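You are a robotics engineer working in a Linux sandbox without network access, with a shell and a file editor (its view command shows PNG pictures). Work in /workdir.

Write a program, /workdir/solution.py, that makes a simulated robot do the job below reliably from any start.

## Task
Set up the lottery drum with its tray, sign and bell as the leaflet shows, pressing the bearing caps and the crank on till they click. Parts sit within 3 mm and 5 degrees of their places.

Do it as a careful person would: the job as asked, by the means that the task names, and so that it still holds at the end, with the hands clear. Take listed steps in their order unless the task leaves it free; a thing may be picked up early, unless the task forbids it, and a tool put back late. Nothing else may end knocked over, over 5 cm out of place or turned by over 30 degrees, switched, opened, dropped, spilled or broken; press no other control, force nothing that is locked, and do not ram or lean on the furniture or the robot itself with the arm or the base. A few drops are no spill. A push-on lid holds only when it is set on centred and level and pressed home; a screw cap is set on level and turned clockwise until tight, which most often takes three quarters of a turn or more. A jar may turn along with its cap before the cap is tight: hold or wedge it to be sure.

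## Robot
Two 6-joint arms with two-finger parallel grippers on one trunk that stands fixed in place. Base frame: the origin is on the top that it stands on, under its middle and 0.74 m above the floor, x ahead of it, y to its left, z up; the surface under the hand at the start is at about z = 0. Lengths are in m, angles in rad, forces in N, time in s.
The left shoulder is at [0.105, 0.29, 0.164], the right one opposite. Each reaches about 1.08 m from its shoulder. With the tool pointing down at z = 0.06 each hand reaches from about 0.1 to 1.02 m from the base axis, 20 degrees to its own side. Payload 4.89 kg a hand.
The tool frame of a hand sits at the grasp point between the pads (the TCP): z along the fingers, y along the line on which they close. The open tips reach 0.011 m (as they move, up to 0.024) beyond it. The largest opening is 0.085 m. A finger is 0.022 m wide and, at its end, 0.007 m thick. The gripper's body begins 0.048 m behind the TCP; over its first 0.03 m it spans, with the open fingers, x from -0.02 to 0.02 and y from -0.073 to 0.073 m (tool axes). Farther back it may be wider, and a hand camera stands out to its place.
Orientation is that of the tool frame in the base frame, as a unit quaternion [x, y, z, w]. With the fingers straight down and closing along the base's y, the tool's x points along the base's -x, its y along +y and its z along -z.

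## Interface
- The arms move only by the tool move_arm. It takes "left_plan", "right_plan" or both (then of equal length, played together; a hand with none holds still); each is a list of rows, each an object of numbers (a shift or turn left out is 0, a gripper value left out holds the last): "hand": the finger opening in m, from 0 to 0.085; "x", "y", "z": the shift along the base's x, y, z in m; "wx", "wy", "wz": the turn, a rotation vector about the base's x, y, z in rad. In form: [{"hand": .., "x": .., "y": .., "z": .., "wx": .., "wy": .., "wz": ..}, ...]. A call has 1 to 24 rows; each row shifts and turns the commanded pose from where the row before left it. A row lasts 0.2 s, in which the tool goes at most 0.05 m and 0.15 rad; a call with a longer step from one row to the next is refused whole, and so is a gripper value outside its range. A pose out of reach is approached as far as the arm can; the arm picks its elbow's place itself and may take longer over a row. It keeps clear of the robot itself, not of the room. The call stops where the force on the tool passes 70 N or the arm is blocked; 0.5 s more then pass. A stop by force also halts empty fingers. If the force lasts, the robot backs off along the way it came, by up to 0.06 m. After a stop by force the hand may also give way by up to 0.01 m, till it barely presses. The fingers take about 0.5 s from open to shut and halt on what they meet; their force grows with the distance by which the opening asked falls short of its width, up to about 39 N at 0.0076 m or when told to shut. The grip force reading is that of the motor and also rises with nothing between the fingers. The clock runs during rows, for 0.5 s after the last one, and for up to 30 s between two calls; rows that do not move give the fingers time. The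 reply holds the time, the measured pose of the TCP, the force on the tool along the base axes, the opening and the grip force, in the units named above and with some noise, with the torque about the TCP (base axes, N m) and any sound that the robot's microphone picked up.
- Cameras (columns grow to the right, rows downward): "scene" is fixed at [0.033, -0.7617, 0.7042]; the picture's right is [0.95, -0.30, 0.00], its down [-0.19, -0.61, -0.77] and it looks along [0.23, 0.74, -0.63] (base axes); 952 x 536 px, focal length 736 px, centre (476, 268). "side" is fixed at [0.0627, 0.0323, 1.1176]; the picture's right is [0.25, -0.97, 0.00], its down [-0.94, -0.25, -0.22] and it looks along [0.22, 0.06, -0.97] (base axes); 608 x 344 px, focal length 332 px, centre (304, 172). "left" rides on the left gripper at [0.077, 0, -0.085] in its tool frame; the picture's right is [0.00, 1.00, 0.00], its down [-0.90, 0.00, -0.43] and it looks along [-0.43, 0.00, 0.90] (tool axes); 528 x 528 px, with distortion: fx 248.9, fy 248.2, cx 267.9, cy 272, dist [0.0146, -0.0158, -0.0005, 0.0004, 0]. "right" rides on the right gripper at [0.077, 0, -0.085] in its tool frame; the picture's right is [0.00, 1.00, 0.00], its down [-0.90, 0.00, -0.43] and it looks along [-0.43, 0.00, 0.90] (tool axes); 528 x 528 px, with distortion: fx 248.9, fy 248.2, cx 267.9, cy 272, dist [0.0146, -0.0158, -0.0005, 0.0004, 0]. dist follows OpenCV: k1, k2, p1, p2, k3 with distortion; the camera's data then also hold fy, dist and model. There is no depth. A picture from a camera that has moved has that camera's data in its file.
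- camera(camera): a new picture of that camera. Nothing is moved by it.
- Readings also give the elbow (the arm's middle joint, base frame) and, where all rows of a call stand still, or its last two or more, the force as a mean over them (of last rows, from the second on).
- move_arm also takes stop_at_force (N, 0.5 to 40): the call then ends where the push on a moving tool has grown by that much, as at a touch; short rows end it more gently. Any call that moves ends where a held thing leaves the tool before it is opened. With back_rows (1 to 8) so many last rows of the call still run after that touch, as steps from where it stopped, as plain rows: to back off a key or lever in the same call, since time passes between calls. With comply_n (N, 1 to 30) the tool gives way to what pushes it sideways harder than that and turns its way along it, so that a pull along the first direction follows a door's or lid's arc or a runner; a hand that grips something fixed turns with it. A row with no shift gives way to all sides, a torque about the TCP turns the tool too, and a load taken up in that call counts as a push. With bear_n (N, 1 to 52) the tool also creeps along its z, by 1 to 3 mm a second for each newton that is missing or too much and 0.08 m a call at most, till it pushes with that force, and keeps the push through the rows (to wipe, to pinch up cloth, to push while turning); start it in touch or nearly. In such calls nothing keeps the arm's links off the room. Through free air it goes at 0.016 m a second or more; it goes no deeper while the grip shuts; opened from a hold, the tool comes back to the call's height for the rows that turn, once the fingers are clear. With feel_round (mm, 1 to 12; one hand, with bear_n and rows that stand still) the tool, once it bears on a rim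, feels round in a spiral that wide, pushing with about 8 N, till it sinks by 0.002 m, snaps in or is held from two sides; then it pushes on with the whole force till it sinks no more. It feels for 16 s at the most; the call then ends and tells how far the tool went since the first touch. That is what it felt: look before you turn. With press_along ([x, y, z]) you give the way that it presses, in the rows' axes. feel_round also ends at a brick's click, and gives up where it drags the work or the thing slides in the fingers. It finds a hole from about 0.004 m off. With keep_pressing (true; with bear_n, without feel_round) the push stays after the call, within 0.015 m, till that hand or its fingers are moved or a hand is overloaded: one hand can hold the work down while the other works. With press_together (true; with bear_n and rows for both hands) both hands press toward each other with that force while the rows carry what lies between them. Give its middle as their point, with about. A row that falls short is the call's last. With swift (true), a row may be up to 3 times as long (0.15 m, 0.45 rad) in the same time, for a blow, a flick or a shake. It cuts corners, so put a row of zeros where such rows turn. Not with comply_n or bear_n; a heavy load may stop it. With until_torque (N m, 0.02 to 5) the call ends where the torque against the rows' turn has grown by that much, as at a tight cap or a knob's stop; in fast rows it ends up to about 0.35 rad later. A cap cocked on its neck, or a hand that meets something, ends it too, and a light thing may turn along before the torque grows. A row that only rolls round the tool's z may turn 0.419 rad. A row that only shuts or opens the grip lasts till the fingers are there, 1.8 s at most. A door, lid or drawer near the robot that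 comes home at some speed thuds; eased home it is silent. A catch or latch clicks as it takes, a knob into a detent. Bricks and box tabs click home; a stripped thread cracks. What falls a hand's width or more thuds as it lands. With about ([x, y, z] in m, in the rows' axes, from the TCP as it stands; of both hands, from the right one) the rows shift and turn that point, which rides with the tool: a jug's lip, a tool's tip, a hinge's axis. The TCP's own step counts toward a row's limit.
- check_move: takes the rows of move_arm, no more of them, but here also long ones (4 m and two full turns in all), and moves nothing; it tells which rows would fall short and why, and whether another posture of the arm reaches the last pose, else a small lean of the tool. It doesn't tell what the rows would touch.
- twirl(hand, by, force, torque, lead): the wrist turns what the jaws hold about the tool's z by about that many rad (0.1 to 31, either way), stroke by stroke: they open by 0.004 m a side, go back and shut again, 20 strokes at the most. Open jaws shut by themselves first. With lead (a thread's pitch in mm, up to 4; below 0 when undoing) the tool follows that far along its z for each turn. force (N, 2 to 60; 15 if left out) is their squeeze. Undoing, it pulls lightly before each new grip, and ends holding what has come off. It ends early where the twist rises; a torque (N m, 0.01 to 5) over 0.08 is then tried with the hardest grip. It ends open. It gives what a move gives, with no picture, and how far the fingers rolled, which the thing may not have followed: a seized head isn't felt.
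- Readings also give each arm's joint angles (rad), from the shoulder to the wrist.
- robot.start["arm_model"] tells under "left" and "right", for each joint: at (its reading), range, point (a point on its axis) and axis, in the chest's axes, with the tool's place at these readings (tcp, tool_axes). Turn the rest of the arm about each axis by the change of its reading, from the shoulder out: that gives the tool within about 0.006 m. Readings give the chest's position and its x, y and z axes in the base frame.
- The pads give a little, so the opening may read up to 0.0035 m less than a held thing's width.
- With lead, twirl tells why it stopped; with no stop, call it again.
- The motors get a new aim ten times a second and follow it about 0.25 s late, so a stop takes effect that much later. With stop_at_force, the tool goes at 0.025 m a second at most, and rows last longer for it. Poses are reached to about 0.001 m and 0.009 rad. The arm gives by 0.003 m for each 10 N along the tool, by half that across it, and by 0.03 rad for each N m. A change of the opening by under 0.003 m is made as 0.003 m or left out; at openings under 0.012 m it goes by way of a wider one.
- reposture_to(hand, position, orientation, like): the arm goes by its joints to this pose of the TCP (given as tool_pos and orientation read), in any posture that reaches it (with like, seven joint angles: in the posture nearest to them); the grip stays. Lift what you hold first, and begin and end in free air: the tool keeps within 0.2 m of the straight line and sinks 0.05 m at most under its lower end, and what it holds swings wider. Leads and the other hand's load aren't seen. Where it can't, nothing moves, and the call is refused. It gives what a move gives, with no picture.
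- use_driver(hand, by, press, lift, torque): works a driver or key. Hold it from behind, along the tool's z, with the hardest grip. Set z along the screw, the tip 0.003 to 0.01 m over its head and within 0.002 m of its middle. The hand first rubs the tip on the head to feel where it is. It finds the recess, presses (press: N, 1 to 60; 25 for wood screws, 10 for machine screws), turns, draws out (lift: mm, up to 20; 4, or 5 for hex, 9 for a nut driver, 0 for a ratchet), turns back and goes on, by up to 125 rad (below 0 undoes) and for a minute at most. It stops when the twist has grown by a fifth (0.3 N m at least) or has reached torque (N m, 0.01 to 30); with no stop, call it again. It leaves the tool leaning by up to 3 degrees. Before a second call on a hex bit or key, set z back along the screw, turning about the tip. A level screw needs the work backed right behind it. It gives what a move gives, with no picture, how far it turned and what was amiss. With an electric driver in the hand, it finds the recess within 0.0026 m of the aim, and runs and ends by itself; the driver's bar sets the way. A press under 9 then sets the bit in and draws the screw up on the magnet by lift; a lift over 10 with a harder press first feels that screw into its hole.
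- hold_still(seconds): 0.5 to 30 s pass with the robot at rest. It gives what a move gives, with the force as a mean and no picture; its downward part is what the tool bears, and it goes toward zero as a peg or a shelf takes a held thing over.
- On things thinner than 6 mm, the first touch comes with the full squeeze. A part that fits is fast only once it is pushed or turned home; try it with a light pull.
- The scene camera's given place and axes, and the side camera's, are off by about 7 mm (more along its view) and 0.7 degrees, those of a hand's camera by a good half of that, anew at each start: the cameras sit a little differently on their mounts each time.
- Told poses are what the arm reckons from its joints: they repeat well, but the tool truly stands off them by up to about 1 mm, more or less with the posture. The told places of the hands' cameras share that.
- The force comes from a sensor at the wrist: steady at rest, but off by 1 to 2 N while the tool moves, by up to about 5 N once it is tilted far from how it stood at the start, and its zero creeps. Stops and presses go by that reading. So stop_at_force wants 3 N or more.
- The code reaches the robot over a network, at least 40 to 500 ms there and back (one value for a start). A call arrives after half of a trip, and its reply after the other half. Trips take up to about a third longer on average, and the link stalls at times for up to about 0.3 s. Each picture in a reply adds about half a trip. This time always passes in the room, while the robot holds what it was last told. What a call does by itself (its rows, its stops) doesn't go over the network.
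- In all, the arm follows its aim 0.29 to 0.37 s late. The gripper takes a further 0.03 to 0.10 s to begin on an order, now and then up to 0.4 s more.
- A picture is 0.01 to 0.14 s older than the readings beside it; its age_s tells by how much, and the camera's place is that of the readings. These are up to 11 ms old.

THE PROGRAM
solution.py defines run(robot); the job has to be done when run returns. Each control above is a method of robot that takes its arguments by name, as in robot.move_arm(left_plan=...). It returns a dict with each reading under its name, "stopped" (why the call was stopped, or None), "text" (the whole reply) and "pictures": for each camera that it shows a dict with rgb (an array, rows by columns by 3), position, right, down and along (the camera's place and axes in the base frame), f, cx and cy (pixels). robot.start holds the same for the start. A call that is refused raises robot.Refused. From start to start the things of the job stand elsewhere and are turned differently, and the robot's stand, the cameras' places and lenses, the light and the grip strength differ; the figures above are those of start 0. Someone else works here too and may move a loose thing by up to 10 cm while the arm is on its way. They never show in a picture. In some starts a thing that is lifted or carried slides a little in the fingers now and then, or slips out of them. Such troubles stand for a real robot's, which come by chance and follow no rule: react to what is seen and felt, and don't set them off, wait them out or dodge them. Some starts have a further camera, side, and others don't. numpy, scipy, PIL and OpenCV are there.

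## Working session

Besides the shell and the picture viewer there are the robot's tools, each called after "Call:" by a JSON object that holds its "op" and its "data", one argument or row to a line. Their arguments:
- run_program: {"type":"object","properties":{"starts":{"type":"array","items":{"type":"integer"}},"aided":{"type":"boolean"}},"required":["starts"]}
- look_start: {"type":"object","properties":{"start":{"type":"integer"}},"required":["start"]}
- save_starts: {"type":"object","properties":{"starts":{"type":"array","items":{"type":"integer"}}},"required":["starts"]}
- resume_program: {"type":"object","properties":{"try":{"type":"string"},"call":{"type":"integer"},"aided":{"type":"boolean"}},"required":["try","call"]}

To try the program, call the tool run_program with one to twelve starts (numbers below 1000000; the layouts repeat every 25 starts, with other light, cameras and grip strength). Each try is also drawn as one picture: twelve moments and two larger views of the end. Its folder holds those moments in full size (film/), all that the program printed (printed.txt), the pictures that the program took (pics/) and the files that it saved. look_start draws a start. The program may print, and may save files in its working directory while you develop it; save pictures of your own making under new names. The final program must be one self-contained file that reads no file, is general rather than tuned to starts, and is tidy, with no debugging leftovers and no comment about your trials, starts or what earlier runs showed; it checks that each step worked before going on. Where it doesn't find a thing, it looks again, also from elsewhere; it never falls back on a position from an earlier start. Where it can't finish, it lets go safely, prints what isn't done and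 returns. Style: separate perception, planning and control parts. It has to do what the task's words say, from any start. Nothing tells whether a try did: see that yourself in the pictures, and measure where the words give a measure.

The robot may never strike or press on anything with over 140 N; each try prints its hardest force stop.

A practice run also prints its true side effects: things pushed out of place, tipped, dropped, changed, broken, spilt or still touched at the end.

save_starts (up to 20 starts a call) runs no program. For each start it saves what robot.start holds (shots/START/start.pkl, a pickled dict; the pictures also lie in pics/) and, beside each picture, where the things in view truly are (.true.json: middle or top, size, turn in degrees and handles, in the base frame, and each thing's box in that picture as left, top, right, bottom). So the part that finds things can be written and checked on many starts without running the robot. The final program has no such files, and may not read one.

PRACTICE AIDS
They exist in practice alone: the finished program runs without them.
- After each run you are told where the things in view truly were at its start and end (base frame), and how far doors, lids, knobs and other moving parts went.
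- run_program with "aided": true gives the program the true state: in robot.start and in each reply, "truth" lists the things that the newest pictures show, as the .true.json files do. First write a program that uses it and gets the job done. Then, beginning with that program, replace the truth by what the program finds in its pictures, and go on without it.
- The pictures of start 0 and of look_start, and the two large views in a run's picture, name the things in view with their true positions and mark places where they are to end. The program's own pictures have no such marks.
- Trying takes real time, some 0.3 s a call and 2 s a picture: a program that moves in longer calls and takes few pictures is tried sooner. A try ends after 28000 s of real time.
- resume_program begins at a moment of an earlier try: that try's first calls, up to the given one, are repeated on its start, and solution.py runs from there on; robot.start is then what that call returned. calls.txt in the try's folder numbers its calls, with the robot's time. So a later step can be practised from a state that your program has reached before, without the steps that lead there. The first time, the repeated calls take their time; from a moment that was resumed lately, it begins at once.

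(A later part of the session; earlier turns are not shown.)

```bash
cd /workdir && cat src/f_control.py src/g_lookout.py
```

```text
# =============================================================================
# Control
# =============================================================================

ROW_KEYS = ("x", "y", "z", "wx", "wy", "wz")
MOST_ROWS, LONGEST_ROW, WIDEST_TURN = 24, 0.045, 0.14
GIVE = 0.15 * MM  # for each newton across the tool; along it the arm gives twice as much


class Trouble(Exception):
    """A step has not gone as it should."""


class Misfit(Trouble):
    """A held part will not go into its place, so it may lie askew in the fingers."""


class Arms:
    """Moves the arms and keeps their readings and the poses that they were last told."""

    def __init__(self, robot):
        self.robot = robot
        self.reading = robot.start
        self.aim = {hand: self.pose(hand) for hand in HANDS}
        self.clicks = 0

    def pose(self, hand):
        rotation = Rotation.from_quat(self.reading[hand + "_orientation"]).as_matrix()
        return frame(rotation, self.reading[hand + "_tool_pos"])

    def joints(self, hand):
        exact = joints_for(hand, self.pose(hand))
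        told = np.delete(self.reading[hand + "_joint angles"], 2)
        return exact if exact is not None and np.abs(exact - told).max() < 0.05 else told

    def force(self, hand):
        return np.array(self.reading[hand + "_wrist_force"])

    def opening(self, hand):
        return float(np.clip(self.reading[hand + "_width"], 0, WIDEST))

    def picture(self, hand):
        return self.robot.camera(camera=hand)["pictures"][hand]

    def _rows(self, hand, poses):
        steps = [np.r_[b[:3, 3] - a[:3, 3], rotation_between(a, b)] for a, b in zip([self.aim[hand]] + poses, poses)]
        return [dict(zip(ROW_KEYS, map(float, step))) for step in steps]

    def short_of(self, hand, poses):
        """The first pose on a way that the robot says it would not get to, or None."""
        picked = [poses[k] for k in np.unique(np.linspace(0, len(poses) - 1, MOST_ROWS).astype(int))]
        try:
            answer = self.robot.check_move(**{hand + "_plan": self._rows(hand, picked)})
        except self.robot.Refused:
            return None
        row = re.search(r"row (\d+)", answer.get(hand + " hand would fall short", ""))
        return picked[int(row.group(1)) - 1] if row else None

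    def play(self, plans, opening=None, **options):
        """Takes each hand through its list of poses, a row for each.  Tells why it stopped early, if it did."""
        rows = {hand: self._rows(hand, poses) for hand, poses in plans.items()}
        for hand in rows:
            if opening is not None:
                rows[hand][0]["hand"] = float(opening)
        for start in range(0, max(map(len, rows.values())), MOST_ROWS):
            call = {hand + "_plan": rows[hand][start:start + MOST_ROWS] for hand in rows}
            try:
                self.reading = self.robot.move_arm(**call, **options)
            except self.robot.Refused as refusal:
                self.aim.update({hand: self.pose(hand) for hand in plans})
                raise Trouble(f"a move was refused ({refusal})") from None
            self.clicks += bool(re.search("snap|click", str(self.reading.get("heard"))))
            if self.reading["stopped"]:
                self.aim.update({hand: self.pose(hand) for hand in plans})
                if "left the tool" in self.reading["stopped"]:
                    raise Trouble("the hand lost its hold")
                return self.reading["stopped"]
        self.aim.update({hand: poses[-1] for hand, poses in plans.items()})
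        return None

    def follow(self, hand, poses, rooms, opening=None):
        """Goes along a planned way, the slower the less room there is."""
        picked, last = [], self.aim[hand]
        for index, pose in enumerate(poses):
            if index + 1 < len(poses):
                distance, angle = gap(last, poses[index + 1])
                share = np.clip(rooms[max(0, index - 2):index + 5].min() / FAR, 0.3, 1.0)
                if distance < share * LONGEST_ROW and angle < share * WIDEST_TURN:
                    continue
            picked += rows_to(last, pose, LONGEST_ROW)
            last = pose
        self._arrive(hand, self.play({hand: picked}, opening))

    def straight(self, hand, target, step=0.02, opening=None):
        """Goes straight to a pose through free air."""
        self._arrive(hand, self.play({hand: rows_to(self.aim[hand], target, step)}, opening))

    def _arrive(self, hand, stopped):
        distance, angle = gap(self.aim[hand], self.pose(hand))
        if distance > 1.5 * MM or angle > 0.7 * DEG:
            self.aim[hand] = self.pose(hand)
        if stopped or distance > 6 * MM or angle > 3 * DEG:
            raise Trouble(f"the {hand} hand did not get there ({stopped or 'it fell short'})")

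    def feel(self, hand, target, force, step=0.004):
        """Goes straight toward a pose until it is pushed back with a force.  Tells whether it was."""
        return bool(self.play({hand: rows_to(self.aim[hand], target, step)}, stop_at_force=force))

    def set_fingers(self, hand, opening):
        self.play({hand: [self.aim[hand]] * 2}, opening)

    def rest(self, hand):
        self.play({hand: [self.aim[hand]] * 2})

    def settle(self, hand, target, point=(0, 0, 0)):
        """Nudges the hand until a point that it carries reads where a pose of the tool would have it."""
        for _ in range(3):
            pose = self.pose(hand)
            miss = np.linalg.norm(place(target, point) - place(pose, point))
            if miss < 0.3 * MM and gap(target, pose)[1] < 0.3 * DEG:
                return
            if self.play({hand: [target @ inverse(pose) @ self.aim[hand]] * 2}):
                raise Trouble(f"the {hand} hand was stopped")

    def nudge(self, ways, rows=1):
        """Shifts hands from wherever the robot is holding them, also against a push."""
        self.play({hand: [shift(*way * (row + 1) / rows) @ self.aim[hand] for row in range(rows)]
                   for hand, way in ways.items()})
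        self.aim.update({hand: self.pose(hand) for hand in ways})

    def bear(self, hand, way, force):
        """Pushes along a way with a force."""
        self.play({hand: [self.aim[hand]] * 5}, bear_n=float(force), press_along=list(map(float, way)))
        self.aim[hand] = self.pose(hand)

    def creep(self, hand, step, zero, stand):
        """Shifts a hand by a step and gives way to what pushes it sideways, while the other hand keeps to its stand."""
        way, push = unit(step), self.force(hand) - zero
        lag = stand[:3, 3] - self.pose(OTHER[hand])[:3, 3]
        self.nudge({hand: step + GIVE * (push - way * (push @ way)), OTHER[hand]: way * (lag @ way)})

    def unload(self, zeros):
        """Lets hands give way until their forces read about as they did in free air."""
        for _ in range(4):
            pushes = {hand: self.force(hand) - zero for hand, zero in zeros.items()}
            if max(map(np.linalg.norm, pushes.values())) < 3:
                return
            alongs = {hand: self.pose(hand)[:3, 2] for hand in zeros}
            self.nudge({hand: GIVE * (push + alongs[hand] * (push @ alongs[hand])) for hand, push in pushes.items()}, 2)


def rows_to(start, end, step):
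    distance, angle = gap(start, end)
    count = max(1, int(np.ceil(max(distance / step, angle / min(WIDEST_TURN, 5 * step)))))
    way, spin = end[:3, 3] - start[:3, 3], rotation_between(start, end)
    return [shift(*way * share) @ turn(spin * share, start[:3, 3]) @ start for share in np.arange(1, count + 1) / count]


# A held part: its pose in the tool's frame now and when it was gripped, and where it is meant to go.
Load = namedtuple("Load", "shape pose gripped name grasp target")
CRUISE = 0.21  # hands and loads travel above all parts


class Pilot:
    """Takes the hands and their loads from place to place on planned ways, and takes their pictures."""

    def __init__(self, arms, scene):
        self.arms, self.scene = arms, scene
        self.loads = dict.fromkeys(HANDS)
        self.mounts = {hand: np.eye(4) for hand in HANDS}
        self.shunned = {hand: [] for hand in HANDS}  # postures that the robot has refused
        self.mishaps = {hand: [] for hand in HANDS}  # poses of the tool at which work has gone wrong
        # The shoulders swing no farther over the table until it is known where the tall things stand.
        self.least_pans = {hand: min(arms.joints(hand)[0], 0) - 0.03 for hand in HANDS}
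        self.leeway = 0.0

    def obstacles(self, *left_out):
        leaflet = self.scene.poses.get("leaflet")
        fixed = [] if leaflet is None else [(NEXT_PLACE, leaflet @ shift(y=-self.leeway)), (NEXT_STAND, leaflet)]
        return self.scene.bodies(*left_out) + fixed + [(MAST, SAME)]

    def space(self, hand, *left_out, alone=False, beside=None):
        """A hand's space without some things, with the other arm as it stands, in another posture, or away."""
        arms, other = self.arms, OTHER[hand]
        posture = arms.joints(other) if beside is None else beside
        arm = (None, WIDEST, None) if alone else (posture, arms.opening(other), self.loads[other])
        low, high = free_pans(hand, arms.joints(hand)[0], self.obstacles())
        pans = max(low, self.least_pans.get(hand, low)), high
        return Space(hand, self.scene.walls, self.obstacles(*left_out), *arm, pans,
                     self.shunned[hand], self.mishaps[hand])

    def spaces(self, *left_out):
        return {hand: self.space(hand, *left_out, alone=True) for hand in HANDS}

    def view(self, hand, picture=None):
        bodies = [(MAST, SAME)] + [(gripper(self.arms.opening(h)), self.arms.pose(h)) for h in HANDS]
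        balls = np.vstack([forward(h, self.arms.joints(h))[1][0] for h in HANDS]), np.tile(BALL_RADII, 2)
        return View(picture or self.arms.picture(hand), self.arms.pose(hand), self.mounts[hand],
                    bodies, balls, self.carried())

    def carried(self):
        return [(load.shape, self.arms.pose(hand) @ load.pose) for hand, load in self.loads.items() if load]

    def cruise(self, hand):
        """The height of the tool at which what hangs under it passes over everything."""
        load = self.loads[hand]
        if "leaflet" not in self.scene.poses:
            return 0.42
        return CRUISE + (place(load.pose, load.shape.corners)[:, 2].max() if load else 0.02)

    def route(self, hand, joints, opening, beside=None):
        space = self.space(hand, beside=beside)
        return plan_route(space, self.arms.joints(hand), joints, opening, self.loads[hand], self.cruise(hand))

    def go_over(self, hand, goal, opening=None):
        """Takes a hand to a pose or to joint angles; where these are low, only as far as the top of the way down."""
        joints = goal if np.ndim(goal) == 1 else joints_for(hand, goal)
        width = max(self.arms.opening(hand), opening or 0)
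        if opening is not None and self.space(hand).clearance(self.arms.joints(hand), width) > TRAVEL_MARGIN:
            width = opening
        for _ in range(4 if joints is not None else 0):
            route = self.route(hand, joints, width)
            if route is None:
                break
            poses, rooms = route
            barred = self.arms.short_of(hand, poses)
            if barred is None:
                aside = np.linalg.norm(poses[:, :2, 3] - poses[-1, :2, 3], axis=1) > 0.1 * MM
                heights = poses[:, 2, 3]
                sinking = np.append(np.diff(heights) < 0, True) & ~aside & (heights < self.cruise(hand) + 5 * MM)
                top = min(np.flatnonzero(~sinking).max(initial=-1) + 2, len(poses))
                roomy = np.argmax(rooms[:top] > 8 * MM) if width > self.arms.opening(hand) + MM else 0
                if roomy:
                    self.arms.follow(hand, poses[:roomy + 1], rooms[:roomy + 1])
                return self.arms.follow(hand, poses[roomy:top], rooms[roomy:top], opening)
            self.shun(hand, barred)
        raise Trouble(f"there is no free way for the {hand} hand")

    def come_down(self, hand, goal):
        """Lowers a hand to a pose under it, ready to stop at a touch."""
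        if gap(self.arms.aim[hand], goal)[0] < MM:
            return
        start = self.arms.aim[hand]
        if self.space(hand).room_along(between(start, goal), self.arms.opening(hand), self.loads[hand]) < -MM:
            raise Trouble(f"the way down is not free for the {hand} hand")
        if self.arms.feel(hand, goal, 8, 0.005):
            self.arms.straight(hand, start, 0.01)
            raise Trouble(f"the {hand} hand was stopped on its way down")

    def go(self, hand, goal, opening=None):
        self.go_over(hand, goal, opening)
        if np.ndim(goal) == 2:
            self.come_down(hand, goal)

    def shun(self, hand, pose):
        joints = joints_for(hand, pose)
        if joints is not None:
            self.shunned[hand].append(joints)

    def park(self, hand, work=()):
        """Takes an arm to where it leaves the other room, also for going to some postures.  Tells whether it did."""
        arms, other, now = self.arms, OTHER[hand], self.arms.joints(hand)
        options, work = parks(self.space(hand)), np.vstack([arms.joints(other), *work])
        options = sorted(options, key=lambda option: np.abs(option - now) @ JOINT_LEVERS + max(option[0] - 0.45, 0))
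        options = [now] * bool(arms.pose(hand)[2, 3] > 0.4) + options
        for postures in [np.vstack([work, sweep(work[0], work[-1])])] + [work] * 3:
            posture, room = plan_park(other, options, postures, WIDEST)
            if room < (-0.01 if postures is work else TRAVEL_MARGIN):
                continue
            options = [option for option in options if option is not posture]
            if self.route(other, work[-1], 0.0, posture) is not None:
                with contextlib.suppress(Trouble):
                    if posture is not now:
                        self.go(hand, posture)
                    return room > 4 * MM
        return False

    def make_way(self, hand, *tools):
        """Parks the other arm so that this hand can get to some poses; this one goes first if it is in the way."""
        other, space = OTHER[hand], self.space(hand, alone=True)
        work = sorted(work_of(hand, *tools), key=lambda joints: space.clearance(joints, 0.0, self.loads[hand])[0])
        if not self.park(other, work) and work:
            wanted, _ = plan_park(hand, parks(self.space(other, alone=True)), work, WIDEST)
            self.park(hand, [] if wanted is None else [wanted])
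            self.park(other, work)

    @contextlib.contextmanager
    def working_at(self, hand, tool):
        """Makes way for work at a pose, and keeps the pose in mind if the work goes wrong."""
        try:
            yield self.make_way(hand, tool)
        except Trouble:
            self.mishaps[hand].append(tool)
            raise

    def go_to_best(self, hands, poses, costs, opening=None, margin=0.6 * TRAVEL_MARGIN):
< truncated lines 298-317 >
...E_FRONT, TABLE_BACK = Area(shift(-0.29, 0.035), (0.33, 0.5)), -0.43, -0.7, 0.08
SPOTS = ((-0.26, -0.22), (-0.26, 0.28), (-0.48, 0.14), (-0.12, 0.33),
         (-0.42, 0.42), (-0.48, -0.18), (-0.3, 0.03), (-0.1, -0.3))


class Lookout:
    """Finds the things with the hands' cameras and keeps the scene up to date."""

    def __init__(self, pilot):
        self.pilot, self.arms, self.scene = pilot, pilot.arms, pilot.scene
        self.hatch_known = False

    def kit_area(self):
        return KIT_AREA._replace(middle=self.scene.poses["leaflet"] @ KIT_AREA.middle)

    def spots(self):
        return [place(self.scene.poses["leaflet"], (x, y, 0.02)) for x, y in SPOTS]

    def look_at(self, point, height, left_out=(), earlier=(), side=None):
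        """A new view of a point from a height, from a given side or from another one than some earlier views."""
        bodies = self.scene.bodies(*left_out) + [(MAST, SAME), (ARM_FEET, SAME)]
        hands = [hand for hand in HANDS if not self.pilot.loads[hand]]
        poses, costs = looks_at(point, height, bodies, [view.eye for view in earlier], side)
        hand, _ = self.pilot.go_to_best(hands, poses, costs, WIDEST)
        return self.pilot.view(hand)

    def survey(self):
        """Finds the leaflet, the walls and all things of the kit, and calibrates the cameras on the base."""
        arms, pilot, scene = self.arms, self.pilot, self.scene
        views = [pilot.view(hand, arms.robot.start["pictures"].get(hand)) for hand in HANDS]
        arms.nudge({hand: (0.45 - arms.aim[hand][2, 3]) * Z for hand in HANDS}, 8)
        views += [pilot.view(hand) for hand in HANDS]
        views += self._find_leaflet()
        scene.walls = walls_around(scene.poses["leaflet"], views)
        views += [self.look_at(spot, WIDE_LOOK) for spot in self.spots()[:2]]
        self.find("base", views, sure=CONFIRMED)
        for hand in sorted(HANDS, key=lambda hand: arms.pose(hand)[2, 3]):
            views += self._calibrate(hand)
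        for name in ("rack", "drum", "bell", "tray", "crank", "cap 1", "cap 2"):
            with contextlib.suppress(Trouble):
                self.find(name, views)
            if name == "bell":
                pilot.least_pans.clear()

    def _find_leaflet(self):
        views = []
        for y, tilt in ((-0.14, 20), (-0.02, 20), (-0.25, 30), (0.08, 30)):
            poses = [shift(x, y + aside, 0.42) @ turn(-tilt * DEG * Y) @ DOWN
                     for x in (0.36, 0.33) for aside in (0, -0.05, -0.1)]
            free = rank_poses(self.pilot.space("right"), poses, 0.1 * np.arange(6), self.arms.joints("right"), WIDEST)
            if free:
                self.pilot.go("right", min(free, key=first)[1])
                views.append(self.pilot.view("right"))
                score, pose = search_leaflet(views)
                if score > 0.45:
                    self.scene.add("leaflet", pose)
                    return views
        raise Trouble("the leaflet is not to be seen")

    def _calibrate(self, hand):
        """Corrects where a hand's camera sits, from three views of the base that differ by a roll of the wrist."""
        base, views = self.scene.poses["base"], []
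        poses = [shift(*base[:2, 3] + (x, y), 0.27) @ DOWN
                 for x in (-0.04, 0, 0.04, 0.08, 0.12) for y in (-0.04, 0, 0.04)]
        self.pilot.go_to_best([hand], poses, [5 * np.linalg.norm(pose[:2, 3] - base[:2, 3]) for pose in poses])
        posture = self.arms.joints(hand)
        for roll in (-1.9, 0.0, 1.9) if posture[5] < 0 else (1.9, 0.0, -1.9):
            with contextlib.suppress(Trouble):
                self.pilot.go(hand, np.r_[posture[:5], roll])
            views.append(self.pilot.view(hand))
        others = self.scene.bodies("base")
        self.scene.move("base", fit(BASE, base, views, others, reaches=(10, 6, 3, 2.5), calibrate=True))
        return views

    def _sought(self, name):
        """The shape to look for under a name, and the things that may hide it."""
        scene = self.scene
        shape = scene.whole(name) if name in scene.poses else FULL_RACK if name == "rack" else kind_of(name).shape
        return shape, self.scene.bodies(*scene.group(name)) + [(MAST, SAME), (ARM_FEET, SAME)]

    def _may_have_fallen(self, name):
        return name in STEPS and name in self.scene.poses

    def _weighed(self, name, found, views):
        """Some likely poses of a thing, best first, with their likeness lowered by how odd each would be."""
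        scene, (shape, others), weighed = self.scene, self._sought(name), []
        for score, pose in found:
            x, y, _ = place(inverse(scene.poses["leaflet"]) @ pose, shape.centre)
            if TABLE_FRONT < x < TABLE_BACK and (y > KIT_EDGE or name in scene.poses):
                toppled = pose[2, :3] @ scene.poses.get(name, pose)[2, :3] < 0.9
                odds = credit(shape, pose, views, others) * (1 - 0.2 * (y < KIT_EDGE)) * (1 - 0.04 * toppled)
                weighed.append((score * odds, pose))
        return sorted(weighed, key=first, reverse=True)

    def _search(self, name, views, area):
        """Likely poses of a thing, with all that sits on it, in an area."""
        (shape, others), kind, fallen = self._sought(name), kind_of(name), self._may_have_fallen(name)
        rests = headings(kind.rests if fallen else kind.rests[:1], kind.twins if shape is kind.shape else [SAME])
        found = search(shape, rests, views, area, others, *[self.scene.floor] * fallen)
        for niche in self.scene.niches(name) if fallen else []:
            found.append(judged(shape, niche, best_views(views, shape, place(niche, shape.centre), 4), others, SEATED))
        return self._weighed(name, found, views)

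    def _closer(self, name, pose):
        """Looks at a likely pose from several sides.  Gives the best pose's likeness, that pose and the views."""
        (shape, others), fallen = self._sought(name), self._may_have_fallen(name)
        point, views = place(pose, shape.centre), []
        for _ in range(2 + fallen):
            views.append(self.look_at(point, NEAR_LOOK + 0.1 * (shape.radius > 0.08), self.scene.group(name), views))
        found = self._search(name, views, Area(shift(*point[:2]), (0.03 + shape.radius,) * 2))
        more = [polish(shape, pose, views, others)]
        if fallen:
            more += [(score - 0.04, tumbled) for score, tumbled in search_tumbled(shape, views, point, others)]
        score, pose = max(found + self._weighed(name, more, views), key=first, default=(0.0, pose))
        return score, self._right_way_up(name, pose, views) if fallen and score > LIKELY else pose, views

    def _right_way_up(self, name, pose, views):
        """A hollow part has the same outline when upside down: gives the pose in which its closed end looks plain."""
        shape, others = self._sought(name)
        if shape not in CLOSED_ENDS:
            return pose
        end, options = CLOSED_ENDS[shape], []
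        for option in (pose, pose @ turn(np.pi * Y, shape.centre)):
            side = option[:3, :3] @ end.normal
            if side[2] > -0.3 and not hollowness(end, option, views, others):
                with contextlib.suppress(Trouble):
                    views.append(self.look_at(place(pose, shape.centre), NEAR_LOOK, [name], side=side))
            options.append((min(hollowness(end, option, views, others), default=0.41 - 0.27 * abs(side[2])), option))
        return min(options, key=first)[1]

    def _leads(self, name, views):
        """Looks for a thing where it was last and then all over the table, and gives its likely poses one by one.

        A part that leans on something looks little like one that lies flat, so after each round come some faint leads.
        """
        scene, shape, fallen, followed = self.scene, kind_of(name).shape, self._may_have_fallen(name), []
        rounds = [[None], self.spots()[2:]] if views else [self.spots()]
        if name in scene.poses:
            last = place(scene.poses[name], shape.centre) * (1, 1, 0) + 0.02 * Z
            rounds = [[last, last], sorted(self.spots(), key=lambda spot: np.linalg.norm(spot - last))]

        def fresh(found, least):
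            for score, pose in sorted(found, key=first, reverse=True):
                point = place(pose, shape.centre)
                if score > least and all(np.linalg.norm(point - old) > max(0.025, 0.8 * shape.radius * fallen)
                                         or score > faint + 0.2 for faint, old in followed):
                    followed.append((score, point))
                    yield score, pose

        leads = []
        for spots in rounds:
            for spot in spots:
                with contextlib.suppress(Trouble):
                    if spot is not None:
                        views.append(self.look_at(spot, SEARCH_LOOK, scene.group(name), views[-2:]))
                    area = self.kit_area() if spot is None else Area(shift(*spot[:2]), (0.2, 0.2))
                    found = self._search(name, views, area)
                    yield from itertools.islice(fresh(found, LIKELY), 4 - 2 * fallen)
                    leads += found
            yield from itertools.islice(fresh(leads, 0.06 if fallen else LIKELY), 2 + len(spots) // 2)

    def find(self, name, views=None, sure=SURE):
        """Follows the leads to a thing until the pictures confirm one; failing that, takes the best if it is fair."""
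        views, best = [] if views is None else views, (FAIR, None)
        plainness = 0.1 * name.startswith("cap")  # many things look a little like a cap
        for score, pose in self._leads(name, views):
            with contextlib.suppress(Trouble):
                if score < sure + plainness:
                    score, pose, close = self._closer(name, pose)
                    views += close
                best = max(best, (score, pose), key=first)
            if best[0] > CONFIRMED + 1.5 * plainness + 0.03 * self._may_have_fallen(name):
                break
        if best[1] is None:
            raise Trouble(f"the {name} is not to be found")
        self._enter(name, best[1])

    def _enter(self, name, pose):
        scene = self.scene
        seated = self._may_have_fallen(name) and scene.sits(name, pose)
        if name == "drum":
            self.hatch_known = not self._may_have_fallen(name)
        if name in scene.poses:
            scene.move(name, pose)
        elif name == "rack":
            for part, seat in RACK_PLACES.items():
                scene.add(part, pose @ seat, "rack")
        scene.add(name, pose, ("drum" if name == "crank" else "base") if seated else None)
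        scene.doubtful.discard(name)
        if seated:
            scene.centre(name)

    def clear_doubts(self):
        """Finds again what was not where it had been."""
        scene = self.scene
        for name in [name for name in ("base", "rack", *STEPS) if name in scene.doubtful and name in scene.poses]:
            if scene.holders[name]:
                self.find("rack" if scene.holders[name] == "rack" else "base")
                if self.shows(name, self.views_of(name, 2)) > LIKELY:
                    scene.doubtful.discard(name)
                    continue
            self.find(name, sure=1.0)

    def views_of(self, name, count):
        shape, pose, views = kind_of(name).shape, self.scene.poses[name], []
        top = place(pose, shape.corners)[:, 2].max()
        for _ in range(count):
            views.append(self.look_at(place(pose, shape.centre), max(top + 0.08, NEAR_LOOK),
                                      self.scene.group(name), views))
        return views

    def shows(self, name, views):
        """How well some views show a thing at the place where it is taken to be.  The sign may lean in its slot."""
        poses = [self.scene.poses[name] @ turn(lean * DEG * X) for lean in ((0, -3, 3) if name == "sign" else (0,))]
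        return max(judged(kind_of(name).shape, pose, views, self.scene.bodies(name), SEATED)[0] for pose in poses)

    def confirm(self, name, views):
        """Makes sure that a part sits in its place; where some views leave a doubt, by two close ones."""
        if self.shows(name, views) < CONFIRMED and self.shows(name, self.views_of(name, 2)) < LIKELY:
            self.scene.doubtful.add(name)
            raise Trouble(f"the {name} is not to be seen in its place")

    def measure(self, name, views):
        """Takes a thing's exact pose from close views."""
        shape, others = kind_of(name).shape, self.scene.bodies(name)
        score, pose = judged(shape, self.scene.poses[name], views, others, LYING, (7, 4, 2.5))
        for way in (X, -X, Y, -Y) if score < SURE else ():
            better, shifted = judged(shape, shift(*9 * MM * way) @ pose, views, others, LYING, (13, 7, 4, 2.5))
            if better > score + 0.05:
                score, pose = better, shifted
        if score < LIKELY:
            self.scene.doubtful.add(name)
            raise Trouble(f"the {name} is not where it was")
        self.scene.move(name, pose)

    def review(self, view):
        """Checks the loose things in a view, and follows up those that have been moved."""
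        scene, moved = self.scene, []
        for name in [name for name, holder in scene.holders.items() if holder is None and name != "leaflet"]:
            shape, pose, others = kind_of(name).shape, scene.poses[name], self.scene.bodies(name)
            if likeness(shape, pose, [view], others)[1] < 0.3 or self.shows(name, [view]) > LIKELY:
                continue
            for score, found in self._search(name, [view], Area(shift(*pose[:2, 3]), (0.13, 0.13)))[:1]:
                distance = np.linalg.norm(place(found, shape.centre) - place(pose, shape.centre))
                if score > CONFIRMED + 0.1 and distance > 4 * MM:
                    scene.move(name, found)
                    moved.append(name)
        if moved:
            raise Trouble(f"the {' and the '.join(moved)} had been moved")

    def drum_roll(self, span):
        """Looks how far the mounted drum is turned from where the leaflet shows it.  An unseen hatch is below."""
        scene, views = self.scene, self.views_of("drum", 2)
        self.measure("base", views)
        others = self.scene.bodies(*scene.group("drum"))
        pose = scene.seat("drum") @ turn(scene.roll_of("drum") * X)
        score, pose = search_roll(scene.whole("drum"), pose, views, others, span)
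        if score < LIKELY:
            raise Trouble("the drum is not to be seen on its posts")
        if not self.hatch_known and "crank" not in scene.group("drum"):
            contrasts, faces = hatch_contrasts(pose, views), pose @ DRUM_FACES
            self.hatch_known = contrasts.max() > 0.08
            pose = faces[np.argmax(contrasts if self.hatch_known else -faces[:, 2, 2])]
        scene.move("drum", pose)
        scene.centre("drum")
        return scene.roll_of("drum")
```

```bash
cd /workdir && cat src/h_fitter.py src/i_job.py
```

```text
HARDEST_PRESS = 52.0


def _ring(radius, count):
    return [radius * np.array([np.cos(angle), np.sin(angle)]) for angle in np.arange(count) * 2 * np.pi / count]


# Where a part is tried, aside from where its seat is seen: on the base's top, and across the axle.
PECKS = [offset for radius, count in ((1.0, 6), (1.9, 11), (2.9, 12))
         for offset in _ring(0, 1) + _ring(radius * MM, count)]
CRANK_PECKS = np.array([(0, 0), (0, 2.5), (2.5, 0), (0, -2.5), (-2.5, 0),
                        (0, 5), (2.5, 2.5), (-2.5, 2.5), (0, 7.5)]) * MM


def in_pads(tool, pose, grasp):
    """A part's pose in the tool's frame once the pads have centred and squared it."""
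    error = inverse(pose @ grasp.tool) @ tool
    slide = np.r_[error[:3, 3], Rotation.from_matrix(error[:3, :3]).as_rotvec()] * (1, 0, 1, 0, 1, 0)
    return inverse(grasp.tool @ twist(slide))


class Fitter:
    """The skills of the job: to pick, to set down, to seat, to press and to turn.  Each checks its outcome."""

    def __init__(self, lookout):
        self.lookout, self.pilot, self.arms, self.scene = lookout, lookout.pilot, lookout.arms, lookout.scene

    def _approach(self, hand, goal, opening=None):
        """Brings a hand down to a pose after a look from above.  Gives that view and one from the pose."""
        self.pilot.go_over(hand, goal, opening)
        views = [self.pilot.view(hand)]
        sunk = self._track(hand, views)
        self.lookout.review(views[0])
        self.pilot.come_down(hand, shift(z=sunk) @ goal)
        views.append(self.pilot.view(hand))
        self._track(hand, views)
        return views

    def _track(self, hand, views):
        """Follows up where a held part is in the fingers.  Tells how much lower it hangs than it did."""
        load = self.pilot.loads[hand]
        if load is None:
            return 0.0
        if self.arms.opening(hand) < 0.4 * load.grasp.width:
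            raise Trouble("the hand lost its hold")
        pose = slid_in_hand(load.shape, load.gripped, views)
        self.pilot.loads[hand] = load._replace(pose=pose)
        views[-1].loads = self.pilot.carried()
        return (self.arms.pose(hand) @ (load.pose - pose))[2, 3]

    def _leave(self, hand, opening):
        self.arms.set_fingers(hand, opening)
        self.arms.straight(hand, backed_off(self.arms.aim[hand], STAND_OFF), 0.01)

    def pick(self, name, carry):
        arms, scene, hand, grasp = self.arms, self.scene, carry.hand, carry.grasp
        shape = kind_of(name).shape
        views = self._approach(hand, backed_off(scene.poses[name] @ grasp.tool, STAND_OFF), carry.opening)
        self.lookout.measure(name, views[1:])
        tool = scene.poses[name] @ grasp.tool
        try:
            if arms.feel(hand, backed_off(tool, 0.75 * STAND_OFF), 6, 0.005) or arms.feel(hand, tool, 6, 0.005):
                raise Trouble("the fingers met something on the way to it")
            arms.settle(hand, tool)
            held = in_pads(arms.pose(hand), scene.poses[name], grasp)
            if between_pads(shape, scene.poses[name], self.pilot.view(hand)) < 0.3:
                raise Trouble("it is not between the fingers")
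            # Empty fingers reach farther as they shut, so they first go only a little past the part's width.
            arms.set_fingers(hand, (grasp.width - 8 * MM) * (grasp.width > 0.014))
            if abs(arms.opening(hand) - grasp.width) > 4.5 * MM:
                raise Trouble("the fingers did not shut on it")
            arms.set_fingers(hand, 0)
        except Trouble:
            scene.doubtful.add(name)
            self._leave(hand, carry.opening)
            raise
        self.pilot.loads[hand] = Load(shape, held, held, name, grasp, carry.target)
        scene.remove(name)
        if arms.feel(hand, shift(z=LIFT) @ arms.aim[hand], 15, 0.005):
            raise Trouble("it did not lift freely")

    def note_drops(self):
        """Gives up the loads that are no longer between the fingers."""
        for hand, load in self.pilot.loads.items():
            if load:
                with contextlib.suppress(Trouble):
                    self.arms.rest(hand)
                if self.arms.opening(hand) < 0.4 * load.grasp.width:
                    print(f"The {load.name} slipped out of the {hand} hand.")
                    self.pilot.loads[hand] = None
                    self.scene.add(load.name, shift(*self.arms.pose(hand)[:2, 3]) @ kind_of(load.name).rests[0])
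                    self.scene.doubtful.add(load.name)

    def _let_go(self, hand, pose, holder=None):
        load = self.pilot.loads[hand]
        self.pilot.loads[hand] = None
        self.scene.add(load.name, pose, holder)
        self._leave(hand, release_opening(load.grasp))

    def set_down(self, hand, stop):
        """Sets the held part down on the table."""
        arms, loads = self.arms, self.pilot.loads
        self._approach(hand, shift(z=0.025) @ stop @ inverse(loads[hand].pose))
        tool = stop @ inverse(loads[hand].pose)
        if not arms.feel(hand, shift(z=0.012) @ tool, 4) and not arms.feel(hand, shift(z=-0.012) @ tool, 4, 1.5 * MM):
            raise Trouble("it did not come to rest on the table")
        self.scene.doubtful.add(loads[hand].name)
        self._let_go(hand, stop)

    def drag(self, name, drag):
        """Draws a part over the table with the shut fingertips."""
        arms, scene, hand = self.arms, self.scene, drag.hand
        self._approach(hand, shift(z=0.03) @ drag.tool, 0.0)
        scene.doubtful.add(name)
        if arms.feel(hand, shift(z=-4 * MM) @ drag.tool, 4, 1.5 * MM):
            arms.feel(hand, shift(*drag.way - MM * Z) @ arms.aim[hand], 15, 0.005)
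            scene.move(name, shift(*(arms.pose(hand) - drag.tool)[:2, 3]) @ scene.poses[name])
        arms.nudge({hand: 0.05 * Z}, 5)

    def _tool_for(self, hand, relative, out=0.0):
        """The tool's pose with the held part at a pose on the base, or so far out of it."""
        load = self.pilot.loads[hand]
        return self.scene.poses["base"] @ shift(*out * STEPS[load.name].side) @ relative @ inverse(load.pose)

    def _short_of(self, hand, relative):
        """How far the held part has yet to slide to a pose on the base."""
        load = self.pilot.loads[hand]
        now = inverse(self.scene.poses["base"]) @ self.arms.pose(hand) @ load.pose
        return (now - relative)[:3, 3] @ STEPS[load.name].side

    def _line_up(self, hand, relative, out):
        """Takes the held part straight out so far from a pose on the base, and then exactly before that pose."""
        arms, load, tool = self.arms, self.pilot.loads[hand], self._tool_for(hand, relative, out)
        way = (out - self._short_of(hand, relative)) * self.scene.poses["base"][:3, :3] @ STEPS[load.name].side
        arms.play({hand: rows_to(arms.aim[hand], shift(*way) @ arms.aim[hand], 0.005) + [tool] * 2})
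        arms.settle(hand, tool, load.pose[:3, 3])

    def _peck(self, hand, relative, out):
        """Lowers the held part toward a pose on the base from so far over it.  Tells how far over it it lands."""
        self._line_up(hand, relative, out)
        landed = self.arms.feel(hand, shift(z=-out - 0.01) @ self.arms.aim[hand], 6, 1.2 * MM)
        return self._short_of(hand, relative) if landed else -np.inf

    def _slide_in(self, hand, relative):
        """Lowers the held part into its seat.  Where it lands on the rim, it is lifted and tried a little aside."""
        entry, landings = STEPS[self.pilot.loads[hand].name].entry, []
        self.arms.feel(hand, self._tool_for(hand, relative, entry + 3 * MM), 5, 0.005)
        out = self._short_of(hand, relative) + 1.5 * MM
        for offset in PECKS:
            landings.append(self._peck(hand, shift(*offset) @ relative, out))
            if not -7 * MM < landings[-1] < entry + 0.015:
                break
            if landings[-1] < np.clip(max(landings) - 0.75 * entry, min(0.3 * entry, 3 * MM), 0.012):
                return
            out = min(landings) + entry + 2 * MM
        self._line_up(hand, relative, out + 0.012)
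        self.scene.doubtful.add("base")
        raise Misfit("it did not go into its seat")

    def seat(self, hand, target):
        """Lowers the held part into its place on the base and lets go."""
        name, relative = self.pilot.loads[hand].name, inverse(self.scene.poses["base"]) @ target
        hover = self._tool_for(hand, relative, 0.11 if name == "drum" else STEPS[name].entry + 0.025)
        self.lookout.measure("base", self._approach(hand, hover))
        self._slide_in(hand, relative)
        self._let_go(hand, self.scene.poses["base"] @ relative, "base")

    def press_cap(self, name):
        """Presses a seated cap down with the shut fingertips, harder and harder, until it clicks."""
        arms, clicks, lift = self.arms, self.arms.clicks, 0.025
        poses, costs = cap_presses(self.scene.seat(name), np.sign(STEPS[name].seat[0, 3]))
        hand, over = self.pilot.go_to_best(HANDS, [shift(z=lift) @ pose for pose in poses], costs, 0.0, 2 * MM)
        touched = arms.feel(hand, shift(z=-lift - 6 * MM) @ over, 5, 2 * MM)
        seated = touched and arms.pose(hand)[2, 3] < over[2, 3] - lift + 4 * MM
        for force in np.linspace(16, HARDEST_PRESS, 5) if seated else []:
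            if arms.clicks == clicks:
                arms.bear(hand, -Z, force)
        arms.nudge({hand: 0.05 * Z}, 5)
        if arms.clicks == clicks:
            self.scene.doubtful.add(name)
            raise Trouble("it did not click" if seated else "it does not sit on its post")

    def _push_on(self, hand, relative, stand):
        """Pushes the held crank along the axle against the other hand, the harder the farther on it is.

        Tells whether it went home; if not, it is drawn off again.
        """
        arms, helper, clicks, entry = self.arms, OTHER[hand], self.arms.clicks, STEPS["crank"].entry
        side, zeros = self.scene.poses["base"][:3, 0], {each: arms.force(each) for each in HANDS}

        def left():
            return self._short_of(hand, relative) + (stand - arms.pose(helper))[:3, 3] @ side

        for _ in range(45):
            push = (arms.force(hand) - zeros[hand]) @ side
            allowed = np.interp(left(), (4 * MM, 11 * MM), (HARDEST_PRESS, 10))
            if arms.clicks > clicks or push > allowed or left() < -7 * MM:
                break
            arms.creep(hand, -1.3 * MM * side, zeros[hand], stand)
        home = arms.clicks > clicks or (push > HARDEST_PRESS and left() < 2 * MM)
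        arms.unload(zeros)
        for _ in range(0 if home else 16):
            if left() < entry + 2 * MM:
                arms.creep(hand, 2 * MM * side, zeros[hand], stand)
        return home

    def press_crank(self, hand, target, backing):
        """Presses the held crank onto the axle until it clicks, while the other hand backs the axle's far end."""
        arms, scene, helper, entry = self.arms, self.scene, OTHER[hand], STEPS["crank"].entry
        relative, behind = inverse(scene.poses["base"]) @ target, inverse(scene.poses["base"]) @ backing
        views = self._approach(helper, scene.poses["base"] @ shift(-BACKING_GAP) @ behind, 0.0)
        views += self._approach(hand, self._tool_for(hand, relative, entry + 0.008))
        self.lookout.measure("base", views)
        stand = scene.poses["base"] @ behind
        try:
            if arms.feel(helper, stand, 4, 2 * MM):
                if gap(stand, arms.pose(helper))[0] > 3 * MM:
                    raise Trouble("the hand behind the axle met something")
                stand = arms.pose(helper)
            for offset in CRANK_PECKS:
                arms.settle(helper, stand)
                self._line_up(hand, shift(0, *offset) @ relative, entry + 4 * MM)
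                if self._push_on(hand, relative, stand):
                    break
            else:
                self._line_up(hand, relative, entry + 0.008)
                raise Misfit("it did not click")
        finally:
            arms.nudge({helper: -BACKING_GAP * scene.poses["base"][:3, 0]}, 2)
        self._let_go(hand, scene.poses["base"] @ relative, "drum")

    def turn_drum(self, goal, span, tolerance):
        """Turns the mounted drum by its faces to an angle, from within a span of where it was."""
        arms, scene, opening = self.arms, self.scene, DRUM_GRIP.width * MM + RELEASE_GAP
        for _ in range(8):
            missing = wrap(goal - self.lookout.drum_roll(span))
            if abs(missing) < tolerance:
                return
            stroke = plan_stroke(self.pilot.spaces(*scene.group("drum")), scene.seat("drum"), missing)
            if stroke is None:
                return
            hand, span = stroke.hand, 45 * DEG if "crank" in scene.group("drum") else 20 * DEG
            self.pilot.make_way(hand, *stroke.poses[::8])
            self._approach(hand, backed_off(stroke.poses[0], STAND_OFF), opening)
            try:
                if not arms.feel(hand, stroke.poses[0], 5, 0.005):
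                    arms.settle(hand, stroke.poses[0])
                    arms.set_fingers(hand, 0)
                    start = arms.pose(hand)
                    arms.play({hand: stroke.poses[1:]}, stop_at_force=20)
                    scene.move("drum", arms.pose(hand) @ inverse(start) @ scene.poses["drum"])
            finally:
                self._leave(hand, opening)

# =============================================================================
# The job
# =============================================================================

ATTEMPTS = 8
CRANK_ROLLS = np.array([81, -81, 99, -99, 63, -63, 117, -117]) * DEG  # turns at which the drum lies still on its posts


class Job:
    """Goes through the leaflet's steps in order, and tries a step anew when it has gone wrong."""

    def __init__(self, robot):
        self.arms, self.scene = Arms(robot), Scene()
        self.pilot = Pilot(self.arms, self.scene)
        self.lookout = Lookout(self.pilot)
        self.fitter = Fitter(self.lookout)
        self.clicked = set()

    def seated(self, name):
        return self.scene.holders.get(name) in ("base", "drum") and name not in self.scene.doubtful

    def done(self, name):
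        return self.seated(name) and (name in self.clicked or not name.startswith("cap"))

    def holder(self, name):
        return next((hand for hand, load in self.pilot.loads.items() if load and load.name == name), None)

    def bodies(self, name):
        return self.pilot.obstacles(name) + [(ARM_FEET, SAME)]

    def stops(self, name):
        area = self.lookout.kit_area()._replace(reach=(0.2, 0.36))
        return free_stops(kind_of(name), grid_of(area, 0.02).reshape(-1, 3), self.bodies(name))

    def pick(self, name, carry):
        with self.pilot.working_at(carry.hand, self.scene.poses[name] @ carry.grasp.tool):
            self.fitter.pick(name, carry)

    def put(self, skill, hand, target):
        with self.pilot.working_at(hand, target @ inverse(self.pilot.loads[hand].pose)):
            skill(hand, target)

    def put_aside(self, hand):
        load = self.pilot.loads[hand]
        for stops in self.stops(load.name):
            stop = plan_put(self.pilot.space(hand, alone=True), load, stops)
            if stop is not None:
                return self.put(self.fitter.set_down, hand, stop)
        raise Trouble(f"there is no place to set the {load.name} down")

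    def lay_ready(self, name, targets, leads_on):
        """Gives a carry of a part to one of the targets.  Where there is none, the part is first moved elsewhere."""
        scene, kind = self.scene, kind_of(name)
        fitting = grasps_of(kind.shape, kind.grips)
        for _ in range(5):
            spaces, pose = self.pilot.spaces(name), scene.poses[name]
            if carry := plan_carry(spaces, kind.shape, fitting, pose, targets, leads_on):
                return carry
            if not (fitting := usable(spaces, kind.shape, fitting, targets, leads_on)):
                scene.doubtful.add("base")
                raise Trouble("no hand has room at its place")
            if relay := plan_relay(spaces, kind, fitting, pose, targets, self.stops(name), leads_on):
                self.pick(name, relay)
                self.put(self.fitter.set_down, relay.hand, relay.target)
            elif not scene.holders[name] and (drag := plan_drag(spaces, kind.shape, pose, self.bodies(name))):
                with self.pilot.working_at(drag.hand, drag.tool):
                    self.fitter.drag(name, drag)
            else:
                break
            self.lookout.clear_doubts()
        scene.doubtful.add(name)
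        self.pilot.leeway += 0.03
        raise Trouble("no hand can take it to its place")

    def fetch(self, name, targets, leads_on):
        """Gets a part into a hand that can take it to one of the targets.  Gives that hand and target."""
        for _ in range(3):
            if not self.holder(name):
                self.pick(name, self.lay_ready(name, targets, leads_on))
            hand = self.holder(name)
            target = plan_put(self.pilot.space(hand, alone=True), self.pilot.loads[hand], targets, leads_on)
            if target is not None:
                return hand, target
            self.put_aside(hand)
            self.lookout.clear_doubts()
        raise Trouble("it does not lie right in the hand")

    def fit_part(self, name):
        clicks = self.arms.clicks
        if not self.seated(name):
            targets = [self.scene.seat(name) @ twin for twin in kind_of(name).twins]
            hand, target = self.fetch(name, targets, anyhow)
            self.put(self.fitter.seat, hand, target)
            if not name.startswith("cap"):
                self.lookout.confirm(name, [self.pilot.view(hand)])
        if name.startswith("cap"):
            if self.arms.clicks == clicks:
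                self.fitter.press_cap(name)
            self.clicked.add(name)

    def fit_crank(self):
        """The crank goes on with its arm about level, so the drum is first turned to match."""
        scene = self.scene

        def targets(rolls):
            return [scene.seat("crank") @ turn(roll * X) for roll in rolls]

        def backing(hand, target, tool):
            base, spaces = scene.poses["base"], self.pilot.spaces("crank")
            return plan_backing(spaces[hand], backings(spaces[OTHER[hand]], base), base, target, tool)

        def backed(*way):
            return backing(*way) is not None

        rolls = CRANK_ROLLS
        if not self.holder("crank"):
            carry = self.lay_ready("crank", targets(rolls), backed)
            roll = rotation_between(SAME, inverse(scene.seat("crank")) @ carry.target)[0]
            self.fitter.turn_drum(roll, 20 * DEG, 3.5 * DEG)
        if np.abs(rolls - scene.roll_of("drum")).min() < 10 * DEG:
            rolls = [scene.roll_of("drum")]
        hand, target = self.fetch("crank", targets(rolls), backed)
        stand = backing(hand, target, target @ inverse(self.pilot.loads[hand].pose))
        with self.pilot.working_at(OTHER[hand], stand):
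            self.fitter.press_crank(hand, target, stand)
        swing = -0.5 * scene.roll_of("crank")  # the crank's weight turns the drum part of the way back
        scene.move("drum", scene.poses["drum"] @ turn(swing * X))

    def level_drum(self):
        """Turns the drum until its hatch is on top, as the leaflet shows it, and sees that the crank is on."""
        self.fitter.turn_drum(0.0, 50 * DEG, 2.5 * DEG)
        self.lookout.confirm("crank", [self.pilot.view(hand) for hand in HANDS])

    def inspect(self):
        """Looks whether the loose parts still sit in their places."""
        views = self.lookout.views_of("base", 2)
        self.lookout.measure("base", views)
        for name in ("tray", "sign", "bell"):
            if self.seated(name):
                self.lookout.confirm(name, views)
        self.fitter.turn_drum(0.0, 20 * DEG, 3.5 * DEG)

    def persist(self, title, action):
        """Tries an action until it works.  A part that will not go to its place is set down and gripped anew."""
        misfit = False
        for attempt in range(ATTEMPTS):
            try:
                self.fitter.note_drops()
                if self.holder(title) and (misfit or attempt % 3 == 2):
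                    self.put_aside(self.holder(title))
                self.lookout.clear_doubts()
                return action()
            except Trouble as trouble:
                print(f"{title}: {trouble}.")
                misfit = isinstance(trouble, Misfit)
        if not self.done(title):
            raise Trouble(f"gave up on the {title}")

    def do_step(self, name):
        source = "rack" if name in RACK_PLACES else name
        if source not in self.scene.poses and not self.holder(name):
            self.lookout.find(source)
        if name != "crank":
            self.fit_part(name)
        elif not self.seated(name):
            self.fit_crank()
        if name == "crank":
            self.level_drum()

    def assemble(self):
        self.lookout.survey()
        for _ in range(3):
            for name in STEPS:
                if not self.done(name):
                    self.persist(name, functools.partial(self.do_step, name))
            self.persist("last look", self.inspect)
            if all(map(self.done, STEPS)):
                return

    def withdraw(self):
        """Sets down what is still held and takes both hands clear."""
        self.fitter.note_drops()
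        for hand in HANDS:
            with contextlib.suppress(Trouble):
                if self.pilot.loads[hand]:
                    self.put_aside(hand)
        for hand in 2 * sorted(HANDS, key=lambda hand: self.arms.pose(hand)[2, 3]):
            with contextlib.suppress(Trouble):
                self.pilot.park(hand)


def run(robot):
    job = Job(robot)
    try:
        job.assemble()
    except Trouble as trouble:
        print(f"Stopped: {trouble}.")
    job.withdraw()
    missing = [name for name in STEPS if not job.done(name)]
    print(f"Not done: {', '.join(missing)}." if missing else "The lottery drum is set up.")
```

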